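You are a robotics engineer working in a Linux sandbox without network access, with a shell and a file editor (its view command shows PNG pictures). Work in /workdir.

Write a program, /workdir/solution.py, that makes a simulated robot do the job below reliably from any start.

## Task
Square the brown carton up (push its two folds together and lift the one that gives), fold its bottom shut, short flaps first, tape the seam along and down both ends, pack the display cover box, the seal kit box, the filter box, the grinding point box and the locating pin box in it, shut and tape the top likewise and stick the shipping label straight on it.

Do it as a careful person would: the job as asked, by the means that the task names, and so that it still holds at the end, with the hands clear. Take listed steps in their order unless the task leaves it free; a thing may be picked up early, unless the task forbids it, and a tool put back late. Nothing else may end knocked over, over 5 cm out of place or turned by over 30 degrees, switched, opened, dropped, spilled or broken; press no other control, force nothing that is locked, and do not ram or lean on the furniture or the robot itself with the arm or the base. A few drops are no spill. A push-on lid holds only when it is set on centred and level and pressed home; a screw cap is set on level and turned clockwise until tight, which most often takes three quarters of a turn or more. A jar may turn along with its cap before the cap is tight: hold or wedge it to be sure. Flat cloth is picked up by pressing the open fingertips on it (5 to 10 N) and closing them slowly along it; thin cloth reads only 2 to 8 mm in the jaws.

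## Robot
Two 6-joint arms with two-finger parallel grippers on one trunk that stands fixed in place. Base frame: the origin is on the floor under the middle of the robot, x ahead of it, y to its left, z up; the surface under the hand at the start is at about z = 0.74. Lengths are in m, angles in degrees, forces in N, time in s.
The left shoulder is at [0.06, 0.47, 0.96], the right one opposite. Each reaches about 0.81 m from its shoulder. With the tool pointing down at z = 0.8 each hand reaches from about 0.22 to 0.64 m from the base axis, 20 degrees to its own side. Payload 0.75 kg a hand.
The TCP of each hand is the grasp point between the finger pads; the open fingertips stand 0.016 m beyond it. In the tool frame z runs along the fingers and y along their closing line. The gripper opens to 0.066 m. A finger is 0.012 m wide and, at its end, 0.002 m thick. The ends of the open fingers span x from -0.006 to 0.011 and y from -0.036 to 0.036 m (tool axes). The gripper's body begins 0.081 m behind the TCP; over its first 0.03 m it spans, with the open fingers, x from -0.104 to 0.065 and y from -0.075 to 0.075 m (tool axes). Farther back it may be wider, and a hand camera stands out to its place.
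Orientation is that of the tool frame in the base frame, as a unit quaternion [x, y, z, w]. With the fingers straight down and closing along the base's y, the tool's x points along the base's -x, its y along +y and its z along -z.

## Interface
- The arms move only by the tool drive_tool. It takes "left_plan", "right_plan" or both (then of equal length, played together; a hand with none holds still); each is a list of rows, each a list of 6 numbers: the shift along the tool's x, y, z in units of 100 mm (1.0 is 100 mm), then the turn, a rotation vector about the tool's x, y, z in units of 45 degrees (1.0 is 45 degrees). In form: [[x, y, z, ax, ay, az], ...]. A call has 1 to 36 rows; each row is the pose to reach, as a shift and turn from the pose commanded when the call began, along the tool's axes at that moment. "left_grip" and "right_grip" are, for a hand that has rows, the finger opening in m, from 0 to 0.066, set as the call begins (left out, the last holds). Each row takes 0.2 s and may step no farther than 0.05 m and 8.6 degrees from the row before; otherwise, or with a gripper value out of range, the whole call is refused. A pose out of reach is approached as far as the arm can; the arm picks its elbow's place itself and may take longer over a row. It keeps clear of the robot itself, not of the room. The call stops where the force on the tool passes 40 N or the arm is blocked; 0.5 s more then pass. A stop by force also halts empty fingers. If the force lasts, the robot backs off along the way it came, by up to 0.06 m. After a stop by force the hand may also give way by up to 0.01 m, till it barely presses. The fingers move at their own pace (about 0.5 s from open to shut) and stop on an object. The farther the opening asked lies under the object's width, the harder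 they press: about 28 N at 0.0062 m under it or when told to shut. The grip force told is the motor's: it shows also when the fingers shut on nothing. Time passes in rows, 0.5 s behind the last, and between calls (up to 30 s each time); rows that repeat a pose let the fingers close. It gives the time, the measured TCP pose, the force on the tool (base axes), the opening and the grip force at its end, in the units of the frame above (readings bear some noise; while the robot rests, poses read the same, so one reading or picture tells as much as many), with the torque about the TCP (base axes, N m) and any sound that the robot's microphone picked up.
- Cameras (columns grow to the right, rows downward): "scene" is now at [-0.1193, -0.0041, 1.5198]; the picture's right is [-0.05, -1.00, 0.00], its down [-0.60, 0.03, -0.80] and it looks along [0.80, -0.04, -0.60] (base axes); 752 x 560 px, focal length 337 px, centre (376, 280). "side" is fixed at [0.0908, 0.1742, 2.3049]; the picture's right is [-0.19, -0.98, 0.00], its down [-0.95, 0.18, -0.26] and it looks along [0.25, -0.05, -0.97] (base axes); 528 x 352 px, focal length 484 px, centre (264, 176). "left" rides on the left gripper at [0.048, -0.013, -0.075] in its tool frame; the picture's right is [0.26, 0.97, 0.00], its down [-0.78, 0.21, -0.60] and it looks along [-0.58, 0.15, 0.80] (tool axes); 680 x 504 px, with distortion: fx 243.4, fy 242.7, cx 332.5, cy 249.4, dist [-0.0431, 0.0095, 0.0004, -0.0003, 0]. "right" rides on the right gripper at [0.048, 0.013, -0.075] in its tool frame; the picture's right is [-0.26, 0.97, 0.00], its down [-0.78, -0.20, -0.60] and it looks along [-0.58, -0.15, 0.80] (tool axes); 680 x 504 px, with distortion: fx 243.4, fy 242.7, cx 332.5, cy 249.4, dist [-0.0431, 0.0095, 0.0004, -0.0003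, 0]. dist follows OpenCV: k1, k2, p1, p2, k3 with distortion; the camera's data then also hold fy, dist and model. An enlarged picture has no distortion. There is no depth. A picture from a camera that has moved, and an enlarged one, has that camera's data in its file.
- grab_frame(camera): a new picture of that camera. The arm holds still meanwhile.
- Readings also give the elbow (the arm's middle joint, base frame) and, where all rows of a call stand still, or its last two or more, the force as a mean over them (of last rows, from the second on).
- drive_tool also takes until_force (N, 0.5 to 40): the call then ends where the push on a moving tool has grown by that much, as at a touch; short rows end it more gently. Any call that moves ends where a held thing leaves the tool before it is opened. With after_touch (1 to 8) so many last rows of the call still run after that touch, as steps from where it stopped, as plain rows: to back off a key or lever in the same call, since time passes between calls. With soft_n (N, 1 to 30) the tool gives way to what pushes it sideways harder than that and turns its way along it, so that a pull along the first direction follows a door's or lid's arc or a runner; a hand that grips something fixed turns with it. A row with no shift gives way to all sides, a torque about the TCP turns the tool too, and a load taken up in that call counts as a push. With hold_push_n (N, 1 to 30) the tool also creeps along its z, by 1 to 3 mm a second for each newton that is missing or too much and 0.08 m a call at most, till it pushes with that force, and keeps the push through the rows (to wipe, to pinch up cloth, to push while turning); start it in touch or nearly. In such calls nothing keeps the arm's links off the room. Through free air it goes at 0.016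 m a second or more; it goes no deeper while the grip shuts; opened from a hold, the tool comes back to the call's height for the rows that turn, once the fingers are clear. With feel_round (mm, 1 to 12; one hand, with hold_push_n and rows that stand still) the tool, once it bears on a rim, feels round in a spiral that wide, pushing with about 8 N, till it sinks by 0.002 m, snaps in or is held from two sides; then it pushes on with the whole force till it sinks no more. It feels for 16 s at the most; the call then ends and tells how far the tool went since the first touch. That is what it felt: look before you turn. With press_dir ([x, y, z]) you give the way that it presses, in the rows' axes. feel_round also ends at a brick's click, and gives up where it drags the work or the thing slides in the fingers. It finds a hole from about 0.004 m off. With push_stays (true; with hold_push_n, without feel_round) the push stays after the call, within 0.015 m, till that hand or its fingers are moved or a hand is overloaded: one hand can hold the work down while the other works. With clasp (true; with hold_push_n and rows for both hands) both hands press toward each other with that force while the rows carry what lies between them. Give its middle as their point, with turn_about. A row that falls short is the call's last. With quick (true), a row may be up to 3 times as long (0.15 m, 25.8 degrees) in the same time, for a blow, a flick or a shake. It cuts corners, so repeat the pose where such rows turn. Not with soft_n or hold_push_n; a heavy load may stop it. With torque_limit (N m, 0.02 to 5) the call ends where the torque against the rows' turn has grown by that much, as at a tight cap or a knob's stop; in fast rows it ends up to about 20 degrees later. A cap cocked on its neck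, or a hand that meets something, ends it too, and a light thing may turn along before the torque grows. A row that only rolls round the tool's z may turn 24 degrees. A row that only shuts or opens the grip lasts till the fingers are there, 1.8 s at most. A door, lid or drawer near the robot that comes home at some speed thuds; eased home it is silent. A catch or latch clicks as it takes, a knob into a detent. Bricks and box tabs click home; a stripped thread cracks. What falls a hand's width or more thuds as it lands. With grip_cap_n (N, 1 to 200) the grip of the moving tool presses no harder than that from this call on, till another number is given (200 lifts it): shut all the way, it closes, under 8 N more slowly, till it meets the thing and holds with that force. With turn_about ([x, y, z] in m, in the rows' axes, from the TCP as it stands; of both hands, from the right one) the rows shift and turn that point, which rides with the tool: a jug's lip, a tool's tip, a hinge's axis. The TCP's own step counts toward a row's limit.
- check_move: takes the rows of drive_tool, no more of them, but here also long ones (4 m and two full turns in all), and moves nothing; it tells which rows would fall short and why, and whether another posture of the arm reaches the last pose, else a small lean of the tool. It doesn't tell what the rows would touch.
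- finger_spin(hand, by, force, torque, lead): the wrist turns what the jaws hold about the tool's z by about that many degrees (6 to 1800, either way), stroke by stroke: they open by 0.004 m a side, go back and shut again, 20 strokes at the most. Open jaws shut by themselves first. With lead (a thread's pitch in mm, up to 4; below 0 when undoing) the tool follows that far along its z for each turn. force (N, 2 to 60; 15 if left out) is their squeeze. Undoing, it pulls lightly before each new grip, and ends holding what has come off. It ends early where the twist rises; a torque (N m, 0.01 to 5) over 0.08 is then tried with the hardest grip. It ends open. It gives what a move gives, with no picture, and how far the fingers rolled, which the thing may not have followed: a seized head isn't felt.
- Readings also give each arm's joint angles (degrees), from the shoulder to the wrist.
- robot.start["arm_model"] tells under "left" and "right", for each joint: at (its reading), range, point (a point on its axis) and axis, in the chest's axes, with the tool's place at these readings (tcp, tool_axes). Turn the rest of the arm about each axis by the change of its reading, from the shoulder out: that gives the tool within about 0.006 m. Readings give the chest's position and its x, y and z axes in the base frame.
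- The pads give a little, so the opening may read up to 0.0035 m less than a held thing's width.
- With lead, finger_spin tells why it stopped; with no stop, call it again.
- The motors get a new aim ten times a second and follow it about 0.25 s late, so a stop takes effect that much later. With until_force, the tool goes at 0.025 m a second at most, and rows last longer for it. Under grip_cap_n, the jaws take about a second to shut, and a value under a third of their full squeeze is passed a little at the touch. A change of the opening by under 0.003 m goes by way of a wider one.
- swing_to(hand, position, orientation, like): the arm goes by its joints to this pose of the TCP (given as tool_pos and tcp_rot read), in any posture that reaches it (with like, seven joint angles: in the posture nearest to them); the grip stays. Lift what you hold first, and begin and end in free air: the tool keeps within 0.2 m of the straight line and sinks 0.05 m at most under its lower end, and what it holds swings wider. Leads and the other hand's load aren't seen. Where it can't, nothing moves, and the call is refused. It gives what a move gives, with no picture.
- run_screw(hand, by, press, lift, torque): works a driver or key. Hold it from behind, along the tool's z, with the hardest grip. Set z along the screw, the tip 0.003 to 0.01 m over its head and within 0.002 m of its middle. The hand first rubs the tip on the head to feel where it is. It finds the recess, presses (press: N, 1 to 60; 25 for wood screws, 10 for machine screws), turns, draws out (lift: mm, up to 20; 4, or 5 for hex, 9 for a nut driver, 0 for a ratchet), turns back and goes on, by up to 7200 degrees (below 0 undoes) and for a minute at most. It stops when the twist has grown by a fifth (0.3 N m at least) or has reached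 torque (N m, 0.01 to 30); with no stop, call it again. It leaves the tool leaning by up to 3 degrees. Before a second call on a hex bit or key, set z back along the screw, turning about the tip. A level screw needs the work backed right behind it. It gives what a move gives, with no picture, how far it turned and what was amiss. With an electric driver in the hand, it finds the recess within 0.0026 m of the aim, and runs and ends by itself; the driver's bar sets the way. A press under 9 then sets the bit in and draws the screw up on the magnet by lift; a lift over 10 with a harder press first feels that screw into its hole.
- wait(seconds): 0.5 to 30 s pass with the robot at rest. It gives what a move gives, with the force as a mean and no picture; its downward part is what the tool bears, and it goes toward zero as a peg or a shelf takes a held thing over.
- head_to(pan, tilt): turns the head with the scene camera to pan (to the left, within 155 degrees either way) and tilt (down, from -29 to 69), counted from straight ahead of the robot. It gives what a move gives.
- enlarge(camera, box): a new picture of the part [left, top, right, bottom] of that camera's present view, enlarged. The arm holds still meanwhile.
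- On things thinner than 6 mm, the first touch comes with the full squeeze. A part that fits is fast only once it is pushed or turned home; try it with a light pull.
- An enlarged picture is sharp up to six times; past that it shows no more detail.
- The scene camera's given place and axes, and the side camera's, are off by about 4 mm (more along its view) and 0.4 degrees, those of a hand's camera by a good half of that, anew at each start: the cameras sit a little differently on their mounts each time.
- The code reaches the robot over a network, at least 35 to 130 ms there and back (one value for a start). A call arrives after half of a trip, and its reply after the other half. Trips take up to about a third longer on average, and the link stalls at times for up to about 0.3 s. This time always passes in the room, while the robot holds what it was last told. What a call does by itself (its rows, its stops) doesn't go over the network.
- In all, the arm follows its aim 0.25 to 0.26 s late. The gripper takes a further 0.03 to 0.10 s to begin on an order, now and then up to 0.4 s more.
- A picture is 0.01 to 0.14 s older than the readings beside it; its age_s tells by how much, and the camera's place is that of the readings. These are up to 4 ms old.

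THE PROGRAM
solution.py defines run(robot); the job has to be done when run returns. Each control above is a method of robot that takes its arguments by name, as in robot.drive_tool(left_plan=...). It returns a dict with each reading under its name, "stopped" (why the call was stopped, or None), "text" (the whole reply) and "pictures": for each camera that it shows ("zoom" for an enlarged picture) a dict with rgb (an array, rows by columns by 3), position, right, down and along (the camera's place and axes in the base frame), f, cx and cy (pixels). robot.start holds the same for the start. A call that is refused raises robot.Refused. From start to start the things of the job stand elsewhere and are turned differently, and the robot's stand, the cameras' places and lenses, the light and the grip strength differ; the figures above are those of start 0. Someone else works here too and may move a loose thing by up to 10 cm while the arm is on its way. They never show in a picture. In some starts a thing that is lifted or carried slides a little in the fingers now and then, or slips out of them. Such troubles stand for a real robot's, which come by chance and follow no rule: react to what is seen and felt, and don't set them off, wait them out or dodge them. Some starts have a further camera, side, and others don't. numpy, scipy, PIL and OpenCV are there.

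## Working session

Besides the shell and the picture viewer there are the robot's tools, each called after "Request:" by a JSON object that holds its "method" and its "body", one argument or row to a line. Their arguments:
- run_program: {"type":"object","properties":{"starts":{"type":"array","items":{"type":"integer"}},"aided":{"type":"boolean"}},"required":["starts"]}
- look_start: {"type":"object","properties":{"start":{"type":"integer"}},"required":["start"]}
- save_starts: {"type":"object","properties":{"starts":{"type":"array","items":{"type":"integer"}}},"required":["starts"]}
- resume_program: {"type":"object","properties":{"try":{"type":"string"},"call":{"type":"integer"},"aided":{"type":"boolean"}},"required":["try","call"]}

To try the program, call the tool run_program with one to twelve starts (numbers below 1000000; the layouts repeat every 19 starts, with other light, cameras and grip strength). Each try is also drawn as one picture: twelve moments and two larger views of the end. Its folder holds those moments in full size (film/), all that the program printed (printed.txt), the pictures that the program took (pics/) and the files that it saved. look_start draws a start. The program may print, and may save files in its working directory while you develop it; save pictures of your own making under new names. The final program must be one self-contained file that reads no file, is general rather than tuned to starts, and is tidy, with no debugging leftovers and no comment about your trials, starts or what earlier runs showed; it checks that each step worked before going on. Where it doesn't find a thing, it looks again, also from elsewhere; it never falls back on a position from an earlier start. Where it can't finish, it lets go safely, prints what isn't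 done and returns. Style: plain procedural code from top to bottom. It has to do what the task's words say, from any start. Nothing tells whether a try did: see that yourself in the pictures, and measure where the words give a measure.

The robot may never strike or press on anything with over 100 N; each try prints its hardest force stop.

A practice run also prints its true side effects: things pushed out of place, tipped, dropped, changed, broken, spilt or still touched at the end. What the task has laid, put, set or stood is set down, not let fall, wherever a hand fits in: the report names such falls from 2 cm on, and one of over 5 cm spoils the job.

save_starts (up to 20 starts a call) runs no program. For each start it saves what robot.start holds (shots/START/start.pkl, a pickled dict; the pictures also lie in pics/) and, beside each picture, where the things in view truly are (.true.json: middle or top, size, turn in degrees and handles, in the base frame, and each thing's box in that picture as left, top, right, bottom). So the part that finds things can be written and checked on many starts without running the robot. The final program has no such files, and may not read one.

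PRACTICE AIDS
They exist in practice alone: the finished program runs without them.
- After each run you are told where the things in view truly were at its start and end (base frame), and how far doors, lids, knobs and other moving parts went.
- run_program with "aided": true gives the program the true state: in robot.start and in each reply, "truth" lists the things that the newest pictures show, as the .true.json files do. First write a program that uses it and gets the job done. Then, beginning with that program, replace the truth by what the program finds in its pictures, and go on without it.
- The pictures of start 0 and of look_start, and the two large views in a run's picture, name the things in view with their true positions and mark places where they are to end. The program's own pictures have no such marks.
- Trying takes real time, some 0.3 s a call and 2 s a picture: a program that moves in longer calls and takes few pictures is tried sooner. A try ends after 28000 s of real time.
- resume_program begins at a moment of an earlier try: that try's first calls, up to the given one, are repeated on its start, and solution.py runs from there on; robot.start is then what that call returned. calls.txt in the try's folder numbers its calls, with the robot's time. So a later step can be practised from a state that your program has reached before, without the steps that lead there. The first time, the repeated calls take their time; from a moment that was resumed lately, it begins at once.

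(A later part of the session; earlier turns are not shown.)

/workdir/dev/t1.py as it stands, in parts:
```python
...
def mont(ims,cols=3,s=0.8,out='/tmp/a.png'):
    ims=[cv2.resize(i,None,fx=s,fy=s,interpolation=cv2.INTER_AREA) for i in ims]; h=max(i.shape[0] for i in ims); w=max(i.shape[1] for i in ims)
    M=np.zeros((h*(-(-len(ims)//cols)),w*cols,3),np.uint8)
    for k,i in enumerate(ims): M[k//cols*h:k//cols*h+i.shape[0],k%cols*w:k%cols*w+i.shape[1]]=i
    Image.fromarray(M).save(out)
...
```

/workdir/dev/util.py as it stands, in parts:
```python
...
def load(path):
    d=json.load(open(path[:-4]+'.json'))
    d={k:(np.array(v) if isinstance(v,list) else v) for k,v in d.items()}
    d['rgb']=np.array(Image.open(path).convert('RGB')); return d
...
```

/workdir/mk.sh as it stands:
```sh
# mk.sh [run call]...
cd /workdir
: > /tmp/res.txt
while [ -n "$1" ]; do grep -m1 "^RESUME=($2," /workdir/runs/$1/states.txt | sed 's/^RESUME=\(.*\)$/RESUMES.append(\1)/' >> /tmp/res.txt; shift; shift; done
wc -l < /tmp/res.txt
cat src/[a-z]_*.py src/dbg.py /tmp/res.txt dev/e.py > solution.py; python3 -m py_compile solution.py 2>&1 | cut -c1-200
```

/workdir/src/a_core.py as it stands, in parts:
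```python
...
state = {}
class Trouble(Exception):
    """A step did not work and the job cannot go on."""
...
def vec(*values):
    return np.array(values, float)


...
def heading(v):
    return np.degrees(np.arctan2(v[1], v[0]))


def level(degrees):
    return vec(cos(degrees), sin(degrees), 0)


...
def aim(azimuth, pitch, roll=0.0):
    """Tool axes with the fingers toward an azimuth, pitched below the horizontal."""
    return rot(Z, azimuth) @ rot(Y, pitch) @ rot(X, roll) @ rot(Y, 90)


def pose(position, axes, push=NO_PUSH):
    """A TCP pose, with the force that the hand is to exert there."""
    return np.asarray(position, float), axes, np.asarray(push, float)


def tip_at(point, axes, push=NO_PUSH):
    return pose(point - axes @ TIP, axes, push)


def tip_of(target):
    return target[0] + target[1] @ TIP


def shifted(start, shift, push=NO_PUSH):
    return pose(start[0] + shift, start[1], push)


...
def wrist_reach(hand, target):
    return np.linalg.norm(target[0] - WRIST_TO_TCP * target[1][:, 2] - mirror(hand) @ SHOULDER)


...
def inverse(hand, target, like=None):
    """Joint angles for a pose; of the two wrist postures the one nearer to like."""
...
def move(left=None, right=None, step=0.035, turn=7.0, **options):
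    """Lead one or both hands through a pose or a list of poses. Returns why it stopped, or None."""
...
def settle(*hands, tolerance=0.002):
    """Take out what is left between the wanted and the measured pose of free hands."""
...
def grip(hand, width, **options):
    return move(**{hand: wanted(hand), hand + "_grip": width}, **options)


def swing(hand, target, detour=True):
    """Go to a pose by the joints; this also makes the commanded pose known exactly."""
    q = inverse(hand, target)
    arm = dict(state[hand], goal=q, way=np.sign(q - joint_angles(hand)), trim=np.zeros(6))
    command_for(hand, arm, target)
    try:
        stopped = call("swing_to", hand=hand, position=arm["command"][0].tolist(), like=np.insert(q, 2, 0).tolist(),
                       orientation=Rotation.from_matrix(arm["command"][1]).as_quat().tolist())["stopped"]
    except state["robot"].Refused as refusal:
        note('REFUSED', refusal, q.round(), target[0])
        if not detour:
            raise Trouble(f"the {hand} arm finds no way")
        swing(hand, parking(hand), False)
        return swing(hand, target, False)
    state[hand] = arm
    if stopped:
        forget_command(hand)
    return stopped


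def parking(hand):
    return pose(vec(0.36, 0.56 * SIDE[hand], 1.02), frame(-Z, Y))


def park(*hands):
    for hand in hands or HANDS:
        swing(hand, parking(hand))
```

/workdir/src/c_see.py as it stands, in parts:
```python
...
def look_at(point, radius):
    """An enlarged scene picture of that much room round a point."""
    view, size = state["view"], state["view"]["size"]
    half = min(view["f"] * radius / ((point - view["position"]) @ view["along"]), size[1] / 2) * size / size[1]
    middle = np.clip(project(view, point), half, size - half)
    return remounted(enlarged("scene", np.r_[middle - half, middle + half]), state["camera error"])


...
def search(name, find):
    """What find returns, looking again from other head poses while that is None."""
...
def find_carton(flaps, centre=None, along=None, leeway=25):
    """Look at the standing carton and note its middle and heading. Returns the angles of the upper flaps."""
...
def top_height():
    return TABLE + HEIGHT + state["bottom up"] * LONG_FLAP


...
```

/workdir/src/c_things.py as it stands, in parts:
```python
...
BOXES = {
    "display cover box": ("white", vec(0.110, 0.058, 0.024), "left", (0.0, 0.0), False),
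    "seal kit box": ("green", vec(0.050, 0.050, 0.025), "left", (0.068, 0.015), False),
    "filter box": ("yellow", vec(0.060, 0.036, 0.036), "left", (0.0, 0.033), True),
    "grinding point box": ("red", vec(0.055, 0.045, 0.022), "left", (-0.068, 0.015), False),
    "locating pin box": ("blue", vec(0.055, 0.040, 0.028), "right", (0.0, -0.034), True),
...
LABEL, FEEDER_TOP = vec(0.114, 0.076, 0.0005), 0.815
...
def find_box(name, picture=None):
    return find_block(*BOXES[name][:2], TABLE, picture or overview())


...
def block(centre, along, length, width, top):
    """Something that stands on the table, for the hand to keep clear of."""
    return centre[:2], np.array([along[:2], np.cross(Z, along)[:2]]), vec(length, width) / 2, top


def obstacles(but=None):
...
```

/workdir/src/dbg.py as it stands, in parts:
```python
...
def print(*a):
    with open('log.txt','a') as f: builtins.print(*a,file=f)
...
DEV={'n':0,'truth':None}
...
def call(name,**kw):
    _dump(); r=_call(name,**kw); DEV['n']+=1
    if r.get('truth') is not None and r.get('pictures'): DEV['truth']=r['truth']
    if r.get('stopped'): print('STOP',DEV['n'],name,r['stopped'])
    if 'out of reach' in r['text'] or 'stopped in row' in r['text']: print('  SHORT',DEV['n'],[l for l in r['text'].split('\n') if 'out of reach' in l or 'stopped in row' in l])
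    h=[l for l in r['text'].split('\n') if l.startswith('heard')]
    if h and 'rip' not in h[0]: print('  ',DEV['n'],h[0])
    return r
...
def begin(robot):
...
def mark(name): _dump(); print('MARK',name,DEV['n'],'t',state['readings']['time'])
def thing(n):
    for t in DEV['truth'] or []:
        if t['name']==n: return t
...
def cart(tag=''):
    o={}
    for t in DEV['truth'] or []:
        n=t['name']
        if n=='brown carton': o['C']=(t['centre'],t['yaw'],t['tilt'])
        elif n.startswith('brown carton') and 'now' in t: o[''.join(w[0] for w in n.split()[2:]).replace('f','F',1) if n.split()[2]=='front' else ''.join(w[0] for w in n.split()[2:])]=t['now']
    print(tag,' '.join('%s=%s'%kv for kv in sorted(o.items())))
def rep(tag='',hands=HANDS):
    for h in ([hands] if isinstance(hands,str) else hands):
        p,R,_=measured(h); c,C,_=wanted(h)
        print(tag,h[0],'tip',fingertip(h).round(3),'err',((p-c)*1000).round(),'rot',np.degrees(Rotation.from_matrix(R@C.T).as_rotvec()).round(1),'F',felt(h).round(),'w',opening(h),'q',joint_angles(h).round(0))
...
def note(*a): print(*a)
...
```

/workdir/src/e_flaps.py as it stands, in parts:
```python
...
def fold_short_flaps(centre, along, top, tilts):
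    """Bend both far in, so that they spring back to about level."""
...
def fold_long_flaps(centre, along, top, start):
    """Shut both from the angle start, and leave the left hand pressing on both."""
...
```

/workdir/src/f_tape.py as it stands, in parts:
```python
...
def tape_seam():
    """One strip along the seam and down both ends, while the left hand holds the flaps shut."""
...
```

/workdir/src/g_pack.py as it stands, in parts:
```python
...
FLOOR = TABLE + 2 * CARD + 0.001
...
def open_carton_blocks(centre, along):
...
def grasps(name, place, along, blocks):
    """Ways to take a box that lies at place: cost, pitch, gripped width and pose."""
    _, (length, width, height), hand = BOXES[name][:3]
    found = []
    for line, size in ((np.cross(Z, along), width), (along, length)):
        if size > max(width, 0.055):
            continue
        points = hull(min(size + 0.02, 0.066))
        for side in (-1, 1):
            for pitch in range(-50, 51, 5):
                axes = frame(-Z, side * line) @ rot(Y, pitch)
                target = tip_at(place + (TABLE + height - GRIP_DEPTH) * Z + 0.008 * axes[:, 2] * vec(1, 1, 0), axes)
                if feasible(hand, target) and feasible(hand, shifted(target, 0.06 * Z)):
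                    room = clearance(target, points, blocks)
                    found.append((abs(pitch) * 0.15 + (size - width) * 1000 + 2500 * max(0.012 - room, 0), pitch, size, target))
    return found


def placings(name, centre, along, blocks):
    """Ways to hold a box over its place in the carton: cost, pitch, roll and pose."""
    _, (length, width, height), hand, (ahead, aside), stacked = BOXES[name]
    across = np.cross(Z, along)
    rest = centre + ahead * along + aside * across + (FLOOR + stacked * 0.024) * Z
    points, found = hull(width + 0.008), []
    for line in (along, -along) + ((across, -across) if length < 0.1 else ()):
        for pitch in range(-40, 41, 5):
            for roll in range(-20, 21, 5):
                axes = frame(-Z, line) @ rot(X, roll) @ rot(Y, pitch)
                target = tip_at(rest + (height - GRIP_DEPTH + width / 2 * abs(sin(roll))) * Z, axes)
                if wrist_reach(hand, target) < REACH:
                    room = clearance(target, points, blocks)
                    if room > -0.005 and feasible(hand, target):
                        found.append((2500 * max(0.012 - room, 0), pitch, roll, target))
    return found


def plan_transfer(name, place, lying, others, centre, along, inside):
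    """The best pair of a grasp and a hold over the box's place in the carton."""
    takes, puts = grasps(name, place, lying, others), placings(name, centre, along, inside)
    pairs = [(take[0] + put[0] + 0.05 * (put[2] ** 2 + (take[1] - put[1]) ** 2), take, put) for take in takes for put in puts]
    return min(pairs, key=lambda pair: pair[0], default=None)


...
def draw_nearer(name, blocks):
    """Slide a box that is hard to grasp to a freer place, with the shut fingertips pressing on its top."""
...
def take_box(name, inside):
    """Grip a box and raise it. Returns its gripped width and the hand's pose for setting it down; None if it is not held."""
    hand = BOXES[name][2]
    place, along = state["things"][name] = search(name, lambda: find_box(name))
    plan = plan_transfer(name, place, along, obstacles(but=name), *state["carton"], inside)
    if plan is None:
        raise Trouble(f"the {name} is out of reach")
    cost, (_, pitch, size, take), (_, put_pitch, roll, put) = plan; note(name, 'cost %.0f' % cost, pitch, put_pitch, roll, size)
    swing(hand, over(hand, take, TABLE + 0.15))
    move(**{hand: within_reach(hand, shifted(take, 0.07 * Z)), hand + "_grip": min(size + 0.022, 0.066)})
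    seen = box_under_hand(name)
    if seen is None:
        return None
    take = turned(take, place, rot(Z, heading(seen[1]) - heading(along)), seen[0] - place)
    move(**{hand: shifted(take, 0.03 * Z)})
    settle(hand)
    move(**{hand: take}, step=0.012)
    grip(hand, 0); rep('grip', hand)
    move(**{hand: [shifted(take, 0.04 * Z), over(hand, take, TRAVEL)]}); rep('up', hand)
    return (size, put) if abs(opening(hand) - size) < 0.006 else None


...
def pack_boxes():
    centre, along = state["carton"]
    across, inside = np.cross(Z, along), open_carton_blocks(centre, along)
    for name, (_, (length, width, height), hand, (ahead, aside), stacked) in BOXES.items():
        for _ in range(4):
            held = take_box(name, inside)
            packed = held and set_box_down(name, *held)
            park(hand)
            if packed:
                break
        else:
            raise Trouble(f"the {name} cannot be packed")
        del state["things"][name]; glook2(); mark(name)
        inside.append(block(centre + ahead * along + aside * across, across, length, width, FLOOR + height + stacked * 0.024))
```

```bash
cd /workdir; python3 - <<'E'
s=open('src/g_pack.py').read()
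s=s.replace('''found.append((abs(pitch) * 0.15 + (size - width) * 1000 + 2500 * max(0.012 - room, 0), pitch, size, target))''','''cost = abs(pitch) * 0.15 + (size - width) * 1000 + 2500 * max(0.012 - room, 0)
                    found.append((cost, pitch, size, target, inverse(hand, target)[5]))''')
s=s.replace('found.append((2500 * max(0.012 - room, 0), pitch, roll, target))','found.append((2500 * max(0.012 - room, 0), pitch, roll, target, inverse(hand, target)[5]))')
s=s.replace('cost, pitch, gripped width and pose."""','cost, pitch, gripped width, pose and wrist twist."""').replace('cost, pitch, roll and pose."""','cost, pitch, roll, pose and wrist twist."""')
s=s.replace('''    pairs = [(take[0] + put[0] + 0.05 * (put[2] ** 2 + (take[1] - put[1]) ** 2), take, put) for take in takes for put in puts]''','''    pairs = [(take[0] + put[0] + 0.05 * (put[2] ** 2 + (take[1] - put[1]) ** 2) + 0.02 * abs(take[4] - put[4]), take, put)
             for take in takes for put in puts]''')
s=s.replace("cost, (_, pitch, size, take), (_, put_pitch, roll, put) = plan;","cost, (_, pitch, size, take, _), (_, put_pitch, roll, put, _) = plan;")
open('src/g_pack.py','w').write(s)
E
cat > /tmp/p3.py <<'E'
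exec(open('/workdir/dev/t1.py').read())
lay=pickle.load(open('dev/lay.pkl','rb'))
for i in range(19):
    c,T=lay[i]
    state['things']={n:(vec(*T[n]['centre'][:2],0),level(T[n]['yaw']+90*(n.startswith('grind')))) for n in BOXES}
    l=T['shipping label']; state['things']['label']=(vec(*l['centre'][:2],0),level(l['yaw']+90))
    centre,along=vec([0.38,0.41,0.44][i%3],0.01,0),level(-25); across=np.cross(Z,along); inside=open_carton_blocks(centre,along); s='%2d %.2f'%(i,centre[0])
    t0=time.time()
    for n,(_, (length, width, height), hand, (ahead, aside), stacked) in BOXES.items():
        p=plan_transfer(n,*state['things'][n],obstacles(but=n)+inside,centre,along,inside)
        s+=' | NONE' if p is None else ' | %3.0f (%2.0f %2.0f) p%3d %3d r%3d q%4.0f %4.0f'%(p[0],p[1][0],p[2][0],p[1][1],p[2][1],p[2][2],p[1][4],p[2][4])
        del state['things'][n]
        inside.append(block(centre + ahead * along + aside * across, across, length, width, FLOOR + height + stacked * 0.024))
    print(s,'%.1fs'%(time.time()-t0))
E
python3 /tmp/p3.py
```

```text
 0 0.38 |   5 ( 0  5) p  0   0 r  0 q-102  -59 |  16 ( 2 12) p 15  15 r  5 q -99 -145 |   1 ( 0  0) p  0   0 r  0 q -11  -62 |  18 ( 2 13) p 15  15 r -5 q -34   31 |   1 ( 0  0) p  0   0 r  0 q -39   -9 0.6s
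 1 0.41 |  13 ( 4  5) p  5   0 r -5 q-123  -60 | NONE |   0 ( 0  0) p  0   0 r  0 q 129  114 |  17 ( 2 13) p 15  15 r -5 q  45   28 |   1 ( 0  0) p  0   0 r  0 q -40  -12 0.5s
 2 0.44 |  12 ( 0  6) p  0   0 r-10 q -68  -60 |  37 (11 21) p-30 -30 r-10 q   8   41 |   4 ( 1  0) p -5  -5 r  5 q  43  117 |  35 ( 2 34) p 10  10 r  0 q  32   24 |  13 ( 1 12) p -5  -5 r  0 q   4  -15 0.5s
 3 0.38 |   5 ( 0  5) p  0   0 r  0 q -23  -59 |  17 ( 2 12) p 10  15 r  5 q -77 -145 | NONE |  18 ( 2 13) p 15  15 r -5 q  98   31 |   1 ( 0  0) p  0   0 r  0 q  41   -9 0.6s
 4 0.41 |   6 ( 0  5) p  0   0 r -5 q -68  -60 |  23 ( 3 17) p 20  20 r  5 q -71 -145 |   1 ( 0  0) p  0   0 r  0 q -99  -65 |  18 ( 2 13) p 15  15 r -5 q  74   28 |   0 ( 0  0) p  0   0 r  0 q -32  -12 0.5s
 5 0.44 |  13 ( 0  6) p  0   0 r 10 q  36  119 |  33 ( 4 21) p-30 -30 r-10 q 149   41 |   2 ( 0  0) p  0   0 r  5 q 130  113 |  36 ( 2 34) p 10  10 r  0 q  82   24 |  13 ( 1 12) p -5  -5 r  0 q  17  -15 0.5s
 6 0.38 |   5 ( 0  5) p  0   0 r  0 q -68  -59 |  15 ( 2 12) p 15  15 r  5 q-142 -145 |  34 (28  0) p 20  15 r -5 q 151  -52 |  18 ( 2 13) p 10  15 r -5 q  -4   31 |   1 ( 0  0) p  0   0 r  0 q  36   -9 0.6s
 7 0.41 |   7 ( 0  5) p  0   0 r -5 q -22  -60 |  21 ( 3 17) p 20  20 r  5 q-144 -145 |   1 ( 0  0) p  0   0 r  0 q  -0  -65 |  17 ( 2 13) p 15  15 r -5 q  32   28 |   2 ( 0  0) p  0   0 r  0 q  69  -12 0.5s
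 8 0.44 |  12 ( 0  6) p  0   0 r-10 q -10  -60 |  32 ( 4 21) p-30 -30 r-10 q 119   41 |   2 ( 0  0) p  0   0 r  5 q 158  113 |  37 ( 2 34) p 10  10 r  0 q -80   24 |  14 ( 1 12) p -5  -5 r  0 q  71  -15 0.5s
 9 0.38 |   6 ( 0  5) p  0   0 r  0 q-149  -59 |  20 ( 2 12) p 15  15 r  5 q  85 -145 |   1 ( 0  0) p  0   0 r  0 q -33  -62 |  17 ( 2 13) p 15  15 r -5 q  49   31 |   0 ( 0  0) p  0   0 r  0 q -27   -9 0.6s
10 0.41 |   7 ( 0  5) p  0   0 r -5 q-135  -60 |  23 ( 3 17) p 20  20 r  5 q -42 -145 |   1 ( 0  0) p  0   0 r  0 q -99  -65 |  17 ( 2 13) p 15  15 r -5 q  35   28 |   1 ( 0  0) p  0   0 r  0 q  15  -12 0.6s
11 0.44 |  12 ( 0  6) p  0   0 r-10 q -15  -60 |  32 ( 4 21) p-30 -30 r-10 q 120   41 |   2 ( 0  0) p  0   0 r -5 q-127  -66 |  35 ( 2 34) p 10  10 r  0 q   9   24 |  14 ( 1 12) p -5  -5 r  0 q -66  -15 0.5s
12 0.38 |   5 ( 0  5) p  0   0 r  0 q -15  -59 |  55 (40 12) p 20  15 r  5 q-129 -145 |   0 ( 0  0) p  0   0 r  0 q 131  117 |  18 ( 2 13) p 15  15 r -5 q 101   31 |   1 ( 0  0) p  0   0 r  0 q -46   -9 0.6s
13 0.41 |   6 ( 0  5) p  0   0 r -5 q -68  -60 |  23 ( 3 17) p 20  20 r  5 q -52 -145 |   1 ( 0  0) p  0   0 r  0 q-122  -65 |  19 ( 2 13) p 15  15 r -5 q 134   28 |   1 ( 0  0) p  0   0 r  0 q -85  -12 0.5s
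14 0.44 |  12 ( 0  6) p  0   0 r 10 q 141  119 |  32 ( 5 21) p-25 -30 r-10 q  57   41 |   3 ( 0  0) p  0   0 r -5 q-148  -66 |  36 ( 2 34) p 10  10 r  0 q -17   24 |  14 ( 1 12) p -5  -5 r  0 q  30  -15 0.5s
15 0.38 |   6 ( 0  5) p  0   0 r  0 q-145  -59 |  15 ( 2 12) p 15  15 r  5 q-139 -145 |   1 ( 0  0) p  0   0 r  0 q-107  -62 |  18 ( 2 13) p 15  15 r -5 q  -4   31 |   1 ( 0  0) p  0   0 r  0 q -84   -9 0.6s
16 0.41 |   6 ( 0  5) p  0   0 r  5 q 130  119 |  22 ( 3 17) p 20  20 r  5 q-109 -145 |   1 ( 0  0) p  0   0 r  0 q   8  -65 |  17 ( 2 13) p 15  15 r -5 q  30   28 |   1 ( 0  0) p  0   0 r  0 q  17  -12 0.5s
17 0.44 |  13 ( 0  6) p  0   0 r 10 q  39  119 |  32 ( 4 21) p-30 -30 r-10 q 103   41 |   3 ( 0  0) p  0   0 r  5 q  45  113 |  36 ( 2 34) p 10  10 r  0 q  59   24 |  13 ( 1 12) p -5  -5 r  0 q -56  -15 0.4s
18 0.38 |   5 ( 0  5) p  0   0 r  0 q -23  -59 |  16 ( 2 12) p 15  15 r  5 q-111 -145 |   1 ( 0  0) p  0   0 r  0 q   9  -62 |  18 ( 2 13) p 15  15 r -5 q  77   31 |   1 ( 0  0) p  0   0 r  0 q  56   -9 0.5s
```

```bash
cd /workdir; python3 - <<'E'
s=open('src/g_pack.py').read()
s=s.replace('''    place, along = state["things"][name] = search(name, lambda: find_box(name))
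    plan = plan_transfer(name, place, along, obstacles(but=name), *state["carton"], inside)
    if plan is None:
        raise Trouble(f"the {name} is out of reach")
''','''    (place, along), others = state["things"][name], obstacles(but=name) + inside
    plan = plan_transfer(name, place, along, others, *state["carton"], inside)
    if plan is None or plan[1][0] > 15:
        draw_nearer(name, others)
        return None
''')
s=s.replace('''    centre, along = state["carton"]
    across, inside = np.cross(Z, along), open_carton_blocks(centre, along)
    for name, (_, (length, width, height), hand, (ahead, aside), stacked) in BOXES.items():
        for _ in range(4):
            held = take_box(name, inside)
''','''    centre, along = state["carton"]
    across, inside = np.cross(Z, along), open_carton_blocks(centre, along)
    for name, (_, (length, width, height), hand, (ahead, aside), stacked) in BOXES.items():
        for _ in range(6):
            state["things"][name] = search(name, lambda: find_box(name))
            held = take_box(name, inside)
''')
open('src/g_pack.py','w').write(s)
E
ls runs | tail -3; ls runs/071_start12/pics | head -30; ls start0/pics; cat shots/12/pics/000_scene.true.json | python3 -c "
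import json,sys
for t in json.load(sys.stdin)['things']:
    if 'label' in t['name'] or 'card' in t['name']: print(t)
"
```

```text
071_start1
071_start12
071_start3
000_left.json
000_left.png
000_right.json
000_right.png
000_scene.json
000_scene.png
000_side.json
000_side.png
005_scene.json
005_scene.png
006_scene.json
006_scene.png
007_scene.json
007_scene.png
008_zoom.json
008_zoom.png
009_zoom.json
009_zoom.png
010_zoom.json
010_zoom.png
011_zoom.json
011_zoom.png
012_zoom.json
012_zoom.png
013_zoom.json
013_zoom.png
014_zoom.json
014_zoom.png
015_zoom.json
015_zoom.png
000_left.json
000_left.png
000_right.json
000_right.png
000_scene.json
000_scene.png
000_side.json
000_side.png
{'name': 'shipping label', 'centre': [0.6, 0.37, 0.815], 'size': [0.076, 0.114, 0.0], 'yaw': -90.0, 'tilt': 0, 'foot_top_z': [0.814, 0.816], 'box': [239, 189, 277, 220]}
{'name': 'label feeder', 'centre': [0.626, 0.37, 0.777], 'size': [0.12, 0.118, 0.075], 'yaw': -90.0, 'tilt': 0, 'foot_top_z': [0.74, 0.815], 'box': [235, 182, 292, 231]}
```

```bash
cd /workdir; cat > /tmp/p4.py <<'E'
exec(open('/workdir/dev/t1.py').read())
ims=[cv2.imread(f)[:,:,::-1] for f in ['runs/071_start12/pics/013_zoom.png','runs/071_start12/pics/007_scene.png','shots/12/pics/000_left.png']]
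f=sorted(glob.glob('runs/071_start12/s0*.jpg')); print(f)
ims.append(cv2.imread(f[-4])[:,:,::-1])
mont(ims,2,1.0)
E
python3 /tmp/p4.py; grep -l -i label runs/*/log.txt | head -3; ls dev
```

```text
['runs/071_start12/s0007.jpg', 'runs/071_start12/s0008.jpg', 'runs/071_start12/s0009.jpg', 'runs/071_start12/s0010.jpg', 'runs/071_start12/s0011.jpg', 'runs/071_start12/s0012.jpg', 'runs/071_start12/s0013.jpg', 'runs/071_start12/s0014.jpg', 'runs/071_start12/s0015.jpg', 'runs/071_start12/s0023.jpg']
runs/007_start2/log.txt
runs/025_start2/log.txt
runs/031_start2/log.txt
chk.py
e.py
fit3.py
fit4.py
fitk.py
fitk2.py
gunlib.py
kin.py
lay.pkl
lib0.py
t1.py
util.py
```

View /tmp/a.png

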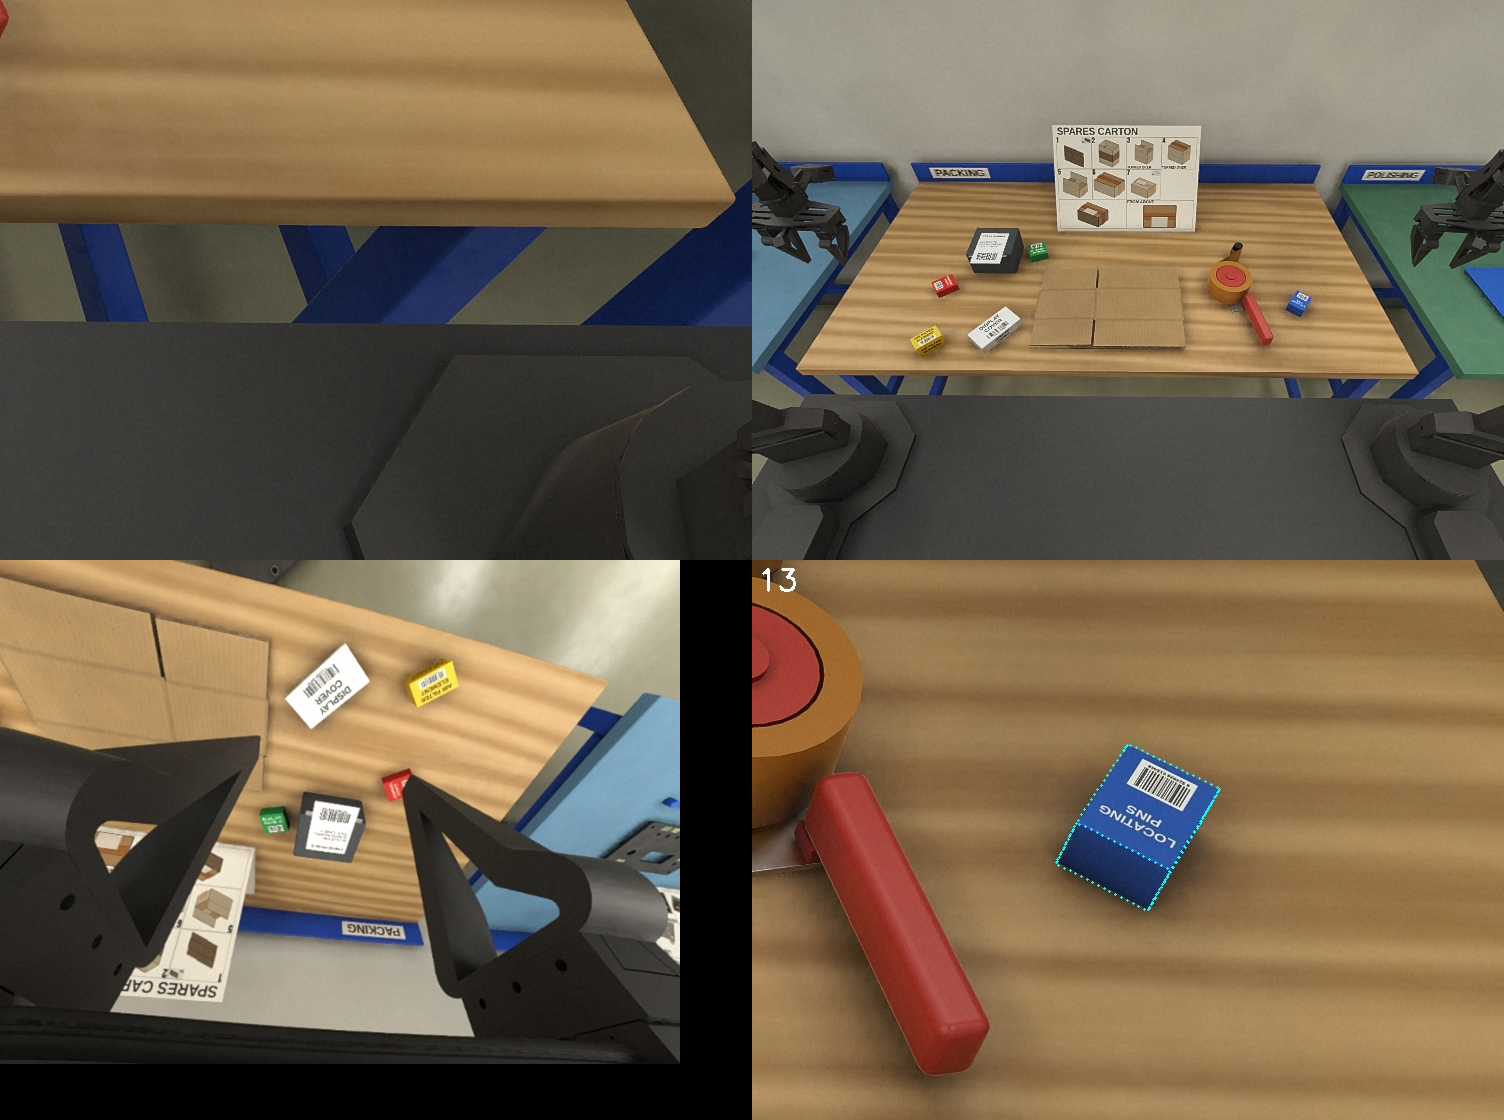

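```bash
cd /workdir; cat > /tmp/p5.py <<'E'
exec(open('/workdir/dev/t1.py').read())
lay=pickle.load(open('dev/lay.pkl','rb'))
for pitch in (22,35):
  for i in (0,1,8,9,17,18,5):
    l=lay[i][1]['shipping label']; p,a=vec(*l['centre']),level(l['yaw']+90)
    for s in (-1,1):
        t=tip_at(p-0.042*a,aim(heading(a),pitch,s*90))
        print(pitch,i,s,inverse('left',t,np.zeros(6)).round(),inverse('left',shifted(t,0.1*Z-0.05*a),np.zeros(6)).round(),round(wrist_reach('left',t),2))
  for x in (0.38,0.43):
    a=level(-25)
    for s in (-1,1):
        t=tip_at(vec(x,0.01,0.845)-0.042*a+0.04*np.cross(Z,a),aim(-25,pitch,s*90)); print('put',x,s,inverse('left',t,np.zeros(6)).round(),t[0]-0.2*t[1][:,2])
E
python3 /tmp/p5.py
```

```text
22 0 -1 [  1.  38. 113. -15. -40.  98.] [ -1.  16. 125. -21. -31. 104.] 0.38
22 0 1 [  2.  38. 113. -13. -40. -84.] [  1.  16. 126. -18. -31. -78.] 0.38
22 1 -1 [ 14.  39. 111.  34. -42.  73.] [ 17.  18. 123.  46. -35.  60.] 0.39
22 1 1 [  15.   39.  110.   36.  -41. -109.] [  18.   18.  122.   49.  -36. -121.] 0.39
22 8 -1 [ 43.  34. 124.  78. -62.  67.] [  51.   14.  129.  -87.   65. -130.] 0.33
22 8 1 [  44.   35.  122.   79.  -62. -114.] [ 52.  16. 127. -86.  65.  49.] 0.34
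22 9 -1 [ 26.  29. 147.  27. -64.  88.] [ 33.  -4. 157.  44. -47.  70.] 0.23
22 9 1 [ 28.  29. 146.  29. -63. -93.] [  35.   -3.  156.   47.  -47. -111.] 0.23
22 17 -1 [ 36.  51.  82.  85. -52.  38.] [  41.   35.   91.  -86.   55. -151.] 0.49
22 17 1 [  37.   53.   79.   87.  -52. -144.] [ 42.  37.  88. -85.  56.  28.] 0.5
22 18 -1 [ -4.  46.  94. -58. -39. 126.] [ -8.  27. 105. -70. -39. 138.] 0.46
22 18 1 [ -3.  45.  95. -56. -39. -56.] [ -7.  27. 107. -68. -38. -43.] 0.45
22 5 -1 [  9.  42. 104. -29. -36. 107.] [  7.  21. 116. -39. -30. 117.] 0.42
22 5 1 [ 10.  42. 105. -27. -36. -74.] [  8.  21. 117. -37. -30. -65.] 0.42
put 0.38 -1 [ 69.  30. 123.  57. -50.  65.] [0.1794 0.1532 0.9259]
put 0.38 1 [  70.   30.  121.   59.  -50. -116.] [0.1752 0.1441 0.9259]
put 0.43 -1 [ 62.  32. 118.  51. -46.  65.] [0.2294 0.1532 0.9259]
put 0.43 1 [  63.   32.  117.   53.  -46. -117.] [0.2252 0.1441 0.9259]
35 0 -1 [  1.  34. 108. -25. -19. 109.] [  0.  13. 118. -55. -11. 139.] 0.4
35 0 1 [  3.  34. 109. -21. -18. -74.] [  2.  13. 119. -50. -10. -46.] 0.4
35 1 -1 [ 12.  35. 107.  53. -23.  53.] [ 15.  15. 116.  82. -21.  24.] 0.41
35 1 1 [  14.   35.  106.   56.  -23. -130.] [  17.   15.  115.   84.  -22. -157.] 0.41
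35 8 -1 [ 39.  27. 124.  88. -48.  53.] [  47.    8.  126.  -73.   55. -147.] 0.34
35 8 1 [  40.   28.  122.   89.  -48. -128.] [ 48.  10. 124. -72.  55.  33.] 0.35
35 9 -1 [ 23.  19. 144.  30. -40.  79.] [ 29. -11. 150.  67. -26.  43.] 0.24
35 9 1 [  25.   19.  143.   34.  -39. -102.] [  32.  -10.  149.   70.  -27. -139.] 0.25
35 17 -1 [  34.   48.   79.  -75.   44. -161.] [  39.   33.   86.  -66.   51. -170.] 0.5
35 17 1 [ 35.  49.  76. -73.  45.  17.] [ 40.  34.  83. -65.  52.   9.] 0.51
35 18 -1 [ -3.  43.  89. -86. -27. 155.] [-6. 25. 99. 77. 31. -9.] 0.47
35 18 1 [ -2.  42.  91. -84. -26. -27.] [ -5.  24. 101.  79.  30. 170.] 0.47
35 5 -1 [ 10.  38.  99. -52. -18. 131.] [  8.  19. 109. -84. -16. 162.] 0.44
35 5 1 [ 11.  38. 100. -48. -17. -52.] [  9.  18. 110. -81. -15. -20.] 0.43
put 0.38 -1 [ 67.  24. 119.  75. -34.  45.] [0.2006 0.1433 0.9689]
put 0.38 1 [  68.   25.  118.   77.  -35. -136.] [0.1964 0.1342 0.9689]
put 0.43 -1 [ 60.  27. 114.  71. -30.  43.] [0.2506 0.1433 0.9689]
put 0.43 1 [  61.   28.  112.   74.  -30. -139.] [0.2464 0.1342 0.9689]
```

```bash
cd /workdir; python3 - <<'E'
s=open('src/a_core.py').read()
s=s.replace('''def swing(hand, target, detour=True):''','''def swing(hand, target, like=None, detour=True):''').replace('''    q = inverse(hand, target)
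    arm = dict(state[hand], goal=q''','''    q = inverse(hand, target, like)
    arm = dict(state[hand], goal=q''').replace('''        swing(hand, parking(hand), False)
        return swing(hand, target, False)''','''        swing(hand, parking(hand), detour=False)
        return swing(hand, target, like, detour=False)''')
open('src/a_core.py','w').write(s)
E
cat > src/h_label.py <<'E'


# ---------------------------------------------------------------- the label

LABEL_PITCH, LABEL_BITE = 24, 0.014
WRIST_UP = vec(0, 0, 0, 30, 0, 0)       # the posture with the hand bent up from the forearm


def at_label(middle, along):
    """The left fingertips, one above the other, at the near end of a label that lies at middle."""
    return tip_at(middle - (LABEL[0] / 2 - LABEL_BITE) * along, aim(heading(along), LABEL_PITCH, -90))


def take_label():
    place, along = search("label", find_label)
    hold = at_label(place + FEEDER_TOP * Z, along)
    swing("left", shifted(hold, 0.06 * (Z - along)), WRIST_UP)
    move(left=shifted(hold, -0.035 * along), left_grip=0.03)
    settle("left")
    move(left=hold, step=0.012); lk('at', hold)
    grip("left", 0); lk('shut', hold); mark('label shut')
    for up, back in ((0.015, 0), (0.04, 0.005), (0.08, 0.02), (0.13, 0.05)):
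        move(left=shifted(hold, up * Z - back * along), step=0.01); lk(up, hold)
E
cat >> src/dbg.py <<'E'

def lk(tag,hold,hand='left',r=0.12):
    pic=look_at(tip_of(hold)+0.03*hold[1][:,2]+0.02*Z,r); cv2.imwrite('s%04d.jpg'%DEV['n'],pic['rgb'][:,:,::-1]); rep(tag,hand)
    t=thing('shipping label'); print('    L',t and {k:v for k,v in t.items() if k not in('name','box','size')})
    pic=call('grab_frame',camera=hand)['pictures'][hand]; cv2.imwrite('s%04d.jpg'%DEV['n'],pic['rgb'][:,:,::-1])
E
cat > dev/e.py <<'E'
def run(robot):
    begin(robot)
    pack_boxes(); park(); note(find_carton((0,0,-60,-60))); mark('packed')
    fold_short_flaps(*state['carton'],top_height(),(35,15)); park(); note(find_carton((85,85,-60,-60))); cart(); mark('short')
    fold_long_flaps(*state['carton'],top_height(),-60); mark('long')
    tape_seam(); mark('top')
    take_label()
E
./mk.sh 070_start1 240; sed -n '236,242p' runs/070_start1/calls.txt | cut -c1-150
```

```text
1
236 340.9 s wait
237 343.2 s drive_tool
238 345.1 s swing_to
239 347.2 s swing_to
240 347.2 s enlarge
241 347.7 s grab_frame
242 347.9 s enlarge
```

Request:
{"method": "resume_program", "body": {
  "try": "070_start1",
  "call": 240,
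  "aided": true
}}

```text
start 1: the program ran to its end; ended at 650 s after 233 calls; force stops 0; side effects: pk label is still touched; picture: runs/072_start1/film.png
truly, at the start (base frame, m): display cover box middle [0.549, 0.441, 0.752], turned 48.0 degrees; brown carton inside top [0.444, 0.165, 0.818], turned -87.0 degrees; seal kit box middle [0.703, 0.211, 0.752], turned 19.0 degrees; filter box middle [0.455, 0.586, 0.758], turned 146.0 degrees; grinding point box middle [0.44, 0.333, 0.751], turned 132.0 degrees; locating pin box middle [0.478, -0.398, 0.754], turned -130.0 degrees; shipping label middle [0.673, 0.417, 0.815], turned -80.0 degrees; brown carton back bottom flap middle [0.408, 0.013, 0.751], turned to 0.0 degrees (shut 90.0, open 0.0); brown carton front bottom flap middle [0.4, 0.163, 0.742], turned to 0.0 degrees (shut 90.0, open 0.0); brown carton back wall middle [0.497, 0.018, 0.751], turned to 178.0 degrees (shut 90.0, open 0.0); brown carton left bottom flap middle [0.402, 0.198, 0.748], turned to 0.0 degrees (shut 90.0, open 0.0); brown carton left wall middle [0.487, 0.202, 0.748], turned to 2.0 degrees (shut 90.0, open 0.0); brown carton back top flap middle [0.585, 0.022, 0.751], turned to 0.0 degrees (shut 90.0, open 0.0); brown carton front top flap middle [0.577, 0.172, 0.742], turned to 0.0 degrees (shut 90.0, open 0.0); brown carton left top flap middle [0.572, 0.207, 0.748], turned to 0.0 degrees (shut 90.0, open 0.0); label feeder middle [0.699, 0.421, 0.777], turned -80.0 degrees
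truly, at the end (base frame, m): brown carton middle [0.382, -0.059, 0.792], turned 157.0 degrees; display cover box middle [0.418, 0.013, 0.755], turned 65.0 degrees; seal kit box middle [0.482, -0.002, 0.76], turned -23.0 degrees; filter box middle [0.427, 0.038, 0.785], turned 66.0 degrees; grinding point box middle [0.361, 0.049, 0.758], turned 66.0 degrees; locating pin box middle [0.405, -0.022, 0.781], turned -26.0 degrees; shipping label middle [0.614, 0.408, 0.92], turned -79.0 degrees; label feeder middle [0.699, 0.421, 0.777], turned -80.0 degrees; brown carton back wall middle [0.446, 0.08, 0.792], turned to 87.7 degrees (shut 90.0, open 0.0); brown carton back top flap middle [0.432, 0.045, 0.843], turned to 90.3 degrees (shut 90.0, open 0.0); brown carton back bottom flap middle [0.432, 0.045, 0.742], turned to 90.0 degrees (shut 90.0, open 0.0); brown carton right top flap middle [0.345, 0.037, 0.839], turned to 90.1 degrees (shut 90.0, open 0.0)
truly, parts that move: brown carton back bottom flap turns from 90 (shut) to 0 (open) degrees: 0 at the start, 0 to 90.3 on the way, 90 at the end; brown carton front bottom flap turns from 90 (shut) to 0 (open) degrees: 0 at the start, 0 to 90.3 on the way, 90 at the end; brown carton back wall turns from 90 (shut) to 0 (open) degrees: 178 at the start, 87.6 to 178 on the way, 87.7 at the end; brown carton left bottom flap turns from 90 (shut) to 0 (open) degrees: 0 at the start, 0 to 90.4 on the way, 89.7 at the end; brown carton left wall turns from 90 (shut) to 0 (open) degrees: 2 at the start, 2 to 92.4 on the way, 92.3 at the end; brown carton back top flap turns from 90 (shut) to 0 (open) degrees: 0 at the start, -111.6 to 90.3 on the way, 90.3 at the end; brown carton front top flap turns from 90 (shut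) to 0 (open) degrees: 0 at the start, -114.5 to 90.4 on the way, 90.2 at the end; brown carton left top flap turns from 90 (shut) to 0 (open) degrees: 0 at the start, 0 to 149.6 on the way, 90.4 at the end
```

```bash
cd /workdir; cat tl.sh sk.sh; grep -v "^G \|^gun \|^  at\|^block" runs/072_start1/log.txt | cut -c1-190; ls runs/072_start1/s0*.jpg | wc -l; ./sk.sh runs/072_start1 4 0.6 "-12:"
```

```text
#!/bin/bash
# compact tape log
awk '/^gun/{m=$NF; next} /^  at/{if(l)print l; l=$0; next} /^G/{sub(/^G/,""); l=l " " m $0; next} {if(l)print l; l=""; print}' $1/log.txt | cut -c1-${2:-170}
#!/bin/bash
# sk.sh rundir cols scale slice
rm -f /tmp/a.png; python3 - <<P
exec(open('/workdir/dev/t1.py').read())
F=sorted(glob.glob('$1/s0*.jpg'))[$4]
mont([cv2.imread(f)[:,:,::-1] for f in F],$2,$3)
P
display cover box cost 13 10 0 -5 0.058
under hand [-0.0013  0.0035  0.3936] 0.54
grip l tip [0.544 0.449 0.75 ] err [-0.  1. -1.] rot [ 0.2 -0.   0.1] F [-2.  1.  4.] w 0.0573 q [   7.   38.   93.  -12.   44. -116.]
up l tip [0.543 0.447 0.941] err [-1. -1. -3.] rot [-0.3  0.5 -0.4] F [ 0. -1. -4.] w 0.0573 q [   7.   22.   80.   -8.   73. -123.]
put l tip [0.421 0.014 0.763] err [5. 6. 3.] rot [0.6 0.  0. ] F [-5.  6.  7.] w 0.0573 q [ 53.  57.  52.  -3.  67. -63.]
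      C=([0.378, -0.062, 0.792], 154.0, 90)
      display cover box 6 4 z16 yaw -3.0 tilt 0
MARK display cover box 258 t 368.3
draw seal kit box [-0.141   0.0513  0.    ] 150.0
drawn l tip [0.555 0.27  0.764] err [ 2.  2. -1.] rot [0.1 0.  0.1] F [10. -2.  0.] w 0.0 q [22. 49. 67. -0. 64. 82.]
seal kit box cost 22 20 20 5 0.05
under hand [0.0006 0.0037 0.205 ] 0.56
grip l tip [0.562 0.27  0.751] err [ 1.  1. -1.] rot [-0.1 -0.1  0.1] F [ 0. -0.  2.] w 0.0489 q [  28.   43.   85.  -23.   40. -117.]
up l tip [0.562 0.27  0.947] err [1. 1. 1.] rot [-0.2 -0.1  0.3] F [ 0.  1. -3.] w 0.0489 q [  28.   27.   73.  -16.   67. -128.]
put l tip [ 0.485 -0.009  0.764] err [2. 0. 4.] rot [-0.3 -0.5  0.3] F [-2.  1.  5.] w 0.0489 q [  53.   60.   49.  -16.   56. -148.]
      C=([0.378, -0.062, 0.792], 154.0, 90)
      display cover box 6 4 z16 yaw -3.0 tilt 0
      seal kit box 70 14 z20 yaw -1.0 tilt 0
MARK seal kit box 284 t 403.1
filter box cost 0 0 0 0 0.036
under hand [-0.002   0.0033  0.5611] 0.58
grip l tip [0.448 0.59  0.761] err [ 1. -0. -2.] rot [-0.1  0.1  0.1] F [-1. -1.  4.] w 0.0349 q [-18.  29. 108.   0.  44. 129.]
up l tip [0.447 0.59  0.942] err [-0. -0. -1.] rot [-0.4  0.2  0.1] F [ 0. -1. -4.] w 0.0349 q [-18.  11.  96.   0.  74. 129.]
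put l tip [0.43  0.037 0.794] err [-1. -1.  1.] rot [-0.3  0.3  0.1] F [-1.  2.  1.] w 0.0349 q [ 49.  54.  51.   0.  75. 112.]
      C=([0.378, -0.062, 0.792], 154.0, 90)
      display cover box 6 4 z16 yaw -3.0 tilt 0
      seal kit box 70 14 z20 yaw -1.0 tilt 0
      filter box 4 31 z46 yaw -1.0 tilt 0
MARK filter box 301 t 424.8
grinding point box cost 35 15 15 0 0.045
under hand [-0.0006  0.0019  0.4834] 0.56
grip l tip [0.434 0.335 0.747] err [ 1. -0. -2.] rot [-0.2  0.   0.2] F [1. 0. 4.] w 0.0441 q [ 12.  35. 101.  16.  53.  45.]
up l tip [0.433 0.338 0.943] err [-1.  2. -2.] rot [ 0.2  0.4 -0.1] F [ 1. -1. -3.] w 0.0441 q [12. 16. 90. 12. 83. 53.]
put l tip [0.363 0.051 0.764] err [ 1. -2.  9.] rot [-0.7 -0.6  0.1] F [-2.  2. 10.] w 0.0441 q [51. 58. 52.  6. 84. 23.]
      C=([0.378, -0.062, 0.792], 154.0, 90)
      display cover box 6 4 z16 yaw -3.0 tilt 0
      seal kit box 70 14 z20 yaw -1.0 tilt 0
      filter box 4 31 z46 yaw -1.0 tilt 0
      grinding point box -61 16 z18 yaw -2.0 tilt 0
MARK grinding point box 319 t 447.4
locating pin box cost 1 0 0 0 0.04
under hand [-0.0005 -0.0006  0.8527] 0.66
grip r tip [ 0.478 -0.395  0.756] err [ 0. -0.  1.] rot [-0.3 -0.1  0.4] F [-3. -0.  5.] w 0.0393 q [ 10.  33. 101.  -0.  46.  49.]
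up r tip [ 0.479 -0.394  0.941] err [ 1.  1. -2.] rot [-0.5  0.5  0.2] F [ 0.  0. -4.] w 0.0393 q [10. 16. 88. -0. 76. 49.]
put r tip [ 0.404 -0.024  0.786] err [ 4. -2.  1.] rot [ 0.3 -0.3 -0.4] F [1. 1. 2.] w 0.0393 q [ 52.  55.  52.  -0.  73. -10.]
      C=([0.378, -0.062, 0.792], 154.0, 90)
      display cover box 6 4 z16 yaw -3.0 tilt 0
      seal kit box 70 14 z20 yaw -1.0 tilt 0
      filter box 4 31 z46 yaw -1.0 tilt 0
      grinding point box -61 16 z18 yaw -2.0 tilt 0
      locating pin box 7 -35 z42 yaw -4.0 tilt 0
MARK locating pin box 337 t 469.2
match [  0.4172   0.0084 -26.0324  -2.6019  -4.1186   2.0063 -70.1987 -64.314 ] 0.329
[ -4.1186   2.0063 -70.1987 -64.314 ]
MARK packed 340 t 470.9
155 l tip [0.343 0.049 0.801] err [ 7. -0.  0.] rot [-0.5 -0.6  0.2] F [ 3. -1.  1.] w 0.0 q [ 58.  36.  85.  -6.  52. -55.]
155 r tip [ 0.489 -0.026  0.797] err [-10.   7.  -3.] rot [-0.2  0.8  1.1] F [-4.  0.  3.] w 0.0 q [ 43.  55.  49.   9.  62. -23.]
 C=([0.379, -0.062, 0.792], 154.0, 90) bbf=90.1 bw=87.6 lbf=89.8 ltf=146.3 lw=92.4 rbf=89.8 rtf=145.9 rw=92.4
match [  0.4166   0.0083 -25.9355  -2.2108  87.3016  86.7476 -67.757  -63.3387] 0.379
[ 87.3016  86.7476 -67.757  -63.3387]
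 C=([0.379, -0.062, 0.792], 154.0, 90)
MARK short 355 t 507.2
90 l tip [0.434 0.036 0.843] err [ 5.  3. -4.] rot [-0.2 -0.1  0.7] F [ 5. -4.  7.] w 0.0 q [ 34.  43.  76.  53.  57. -10.]
90 r tip [ 0.404 -0.015  0.845] err [-0.  1. -2.] rot [ 0.  -0.1 -0.2] F [3. 3. 7.] w 0.0 q [39. 39. 82. 55. 51. -8.]
 C=([0.383, -0.058, 0.792], 156.0, 90) Fbf=90.0 Ftf=89.2 bbf=90.0 btf=90.3 bw=87.6 ltf=90.5 lw=92.4 rtf=90.0
MARK long 364 t 523.9
match [  0.4143   0.0129 -22.2501  -1.7621  89.9942  89.9379  90.2402  90.0326] 0.317
match [-0.0039  0.0011  0.      0.      0.      2.0943] 0.475
hub off [0.003 0.121]
MARK gun 376 t 539.6
match [  0.4151   0.0126 -22.2762  -2.7806  90.0222  89.9931  90.3299  90.0725] 0.346
 C=([0.382, -0.059, 0.792], 157.0, 90) Ftf=90.3 bbf=90.0 btf=90.3 bw=87.7 lbf=89.7 ltf=90.4 lw=92.3 rtf=90.0
MARK aside 403 t 573.3
   436 heard: snap
TAPED False False
MARK taped 439 t 611.8
match [  0.4149   0.0123 -22.2464  -2.2527  90.566   90.2197  85.4102  90.4624] 0.299
[90.566  90.2197 85.4102 90.4624]
 C=([0.382, -0.059, 0.792], 157.0, 90)
match [-0.0038  0.001   0.      0.      0.      1.6102] 0.47
(array([ 0.5033, -0.2592,  0.    ]), array([ 0.9883, -0.1528,  0.    ])) (array([ 0.5165, -0.2605,  0.    ]), array([ 0.9793, -0.2026,  0.    ]))
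MARK top 450 t 634.0
at l tip [0.624 0.412 0.813] err [-1.  0. -2.] rot [ 0.2 -0.  -0.3] F [-4.  1.  4.] w 0.03 q [ 13.  38. 112.  35. -40.  71.]
    L {'centre': [0.673, 0.417, 0.815], 'yaw': -80.0, 'tilt': 0, 'foot_top_z': [0.814, 0.816]}
shut l tip [0.628 0.412 0.821] err [3. 1. 6.] rot [ 0.3 -1.5  0. ] F [-10.   1.  11.] w 0.0 q [ 14.  37. 112.  35. -41.  71.]
    L {'centre': [0.675, 0.417, 0.822], 'yaw': -79.0, 'tilt': 0, 'foot_top_z': [0.815, 0.829]}
MARK label shut 461 t 643.3
0.015 l tip [0.625 0.412 0.831] err [-0.  0.  1.] rot [-0.1 -0.2 -0.2] F [ 5. -1. -5.] w 0.0 q [ 13.  35. 113.  37. -38.  70.]
    L {'centre': [0.672, 0.418, 0.826], 'yaw': -79.0, 'tilt': 11, 'foot_top_z': [0.815, 0.838]}
0.04 l tip [0.62  0.412 0.856] err [-1.  1.  1.] rot [ 0.  -0.4  0.6] F [ 6. -1. -6.] w 0.0 q [ 14.  31. 114.  41. -37.  66.]
    L {'centre': [0.663, 0.417, 0.839], 'yaw': -79.0, 'tilt': 26, 'foot_top_z': [0.815, 0.863]}
0.08 l tip [0.605 0.409 0.895] err [-1.  1.  0.] rot [-0.1 -0.2  0.2] F [ 5. -1. -4.] w 0.0 q [ 15.  23. 118.  46. -33.  60.]
    L {'centre': [0.643, 0.413, 0.87], 'yaw': -79.0, 'tilt': 38, 'foot_top_z': [0.838, 0.902]}
0.13 l tip [0.576 0.403 0.946] err [-0.  1.  1.] rot [ 0.1 -0.4  0. ] F [ 6. -1. -3.] w 0.0 q [ 17.  12. 122.  57. -31.  49.]
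    L {'centre': [0.614, 0.408, 0.92], 'yaw': -79.0, 'tilt': 37, 'foot_top_z': [0.888, 0.952]}
65
```

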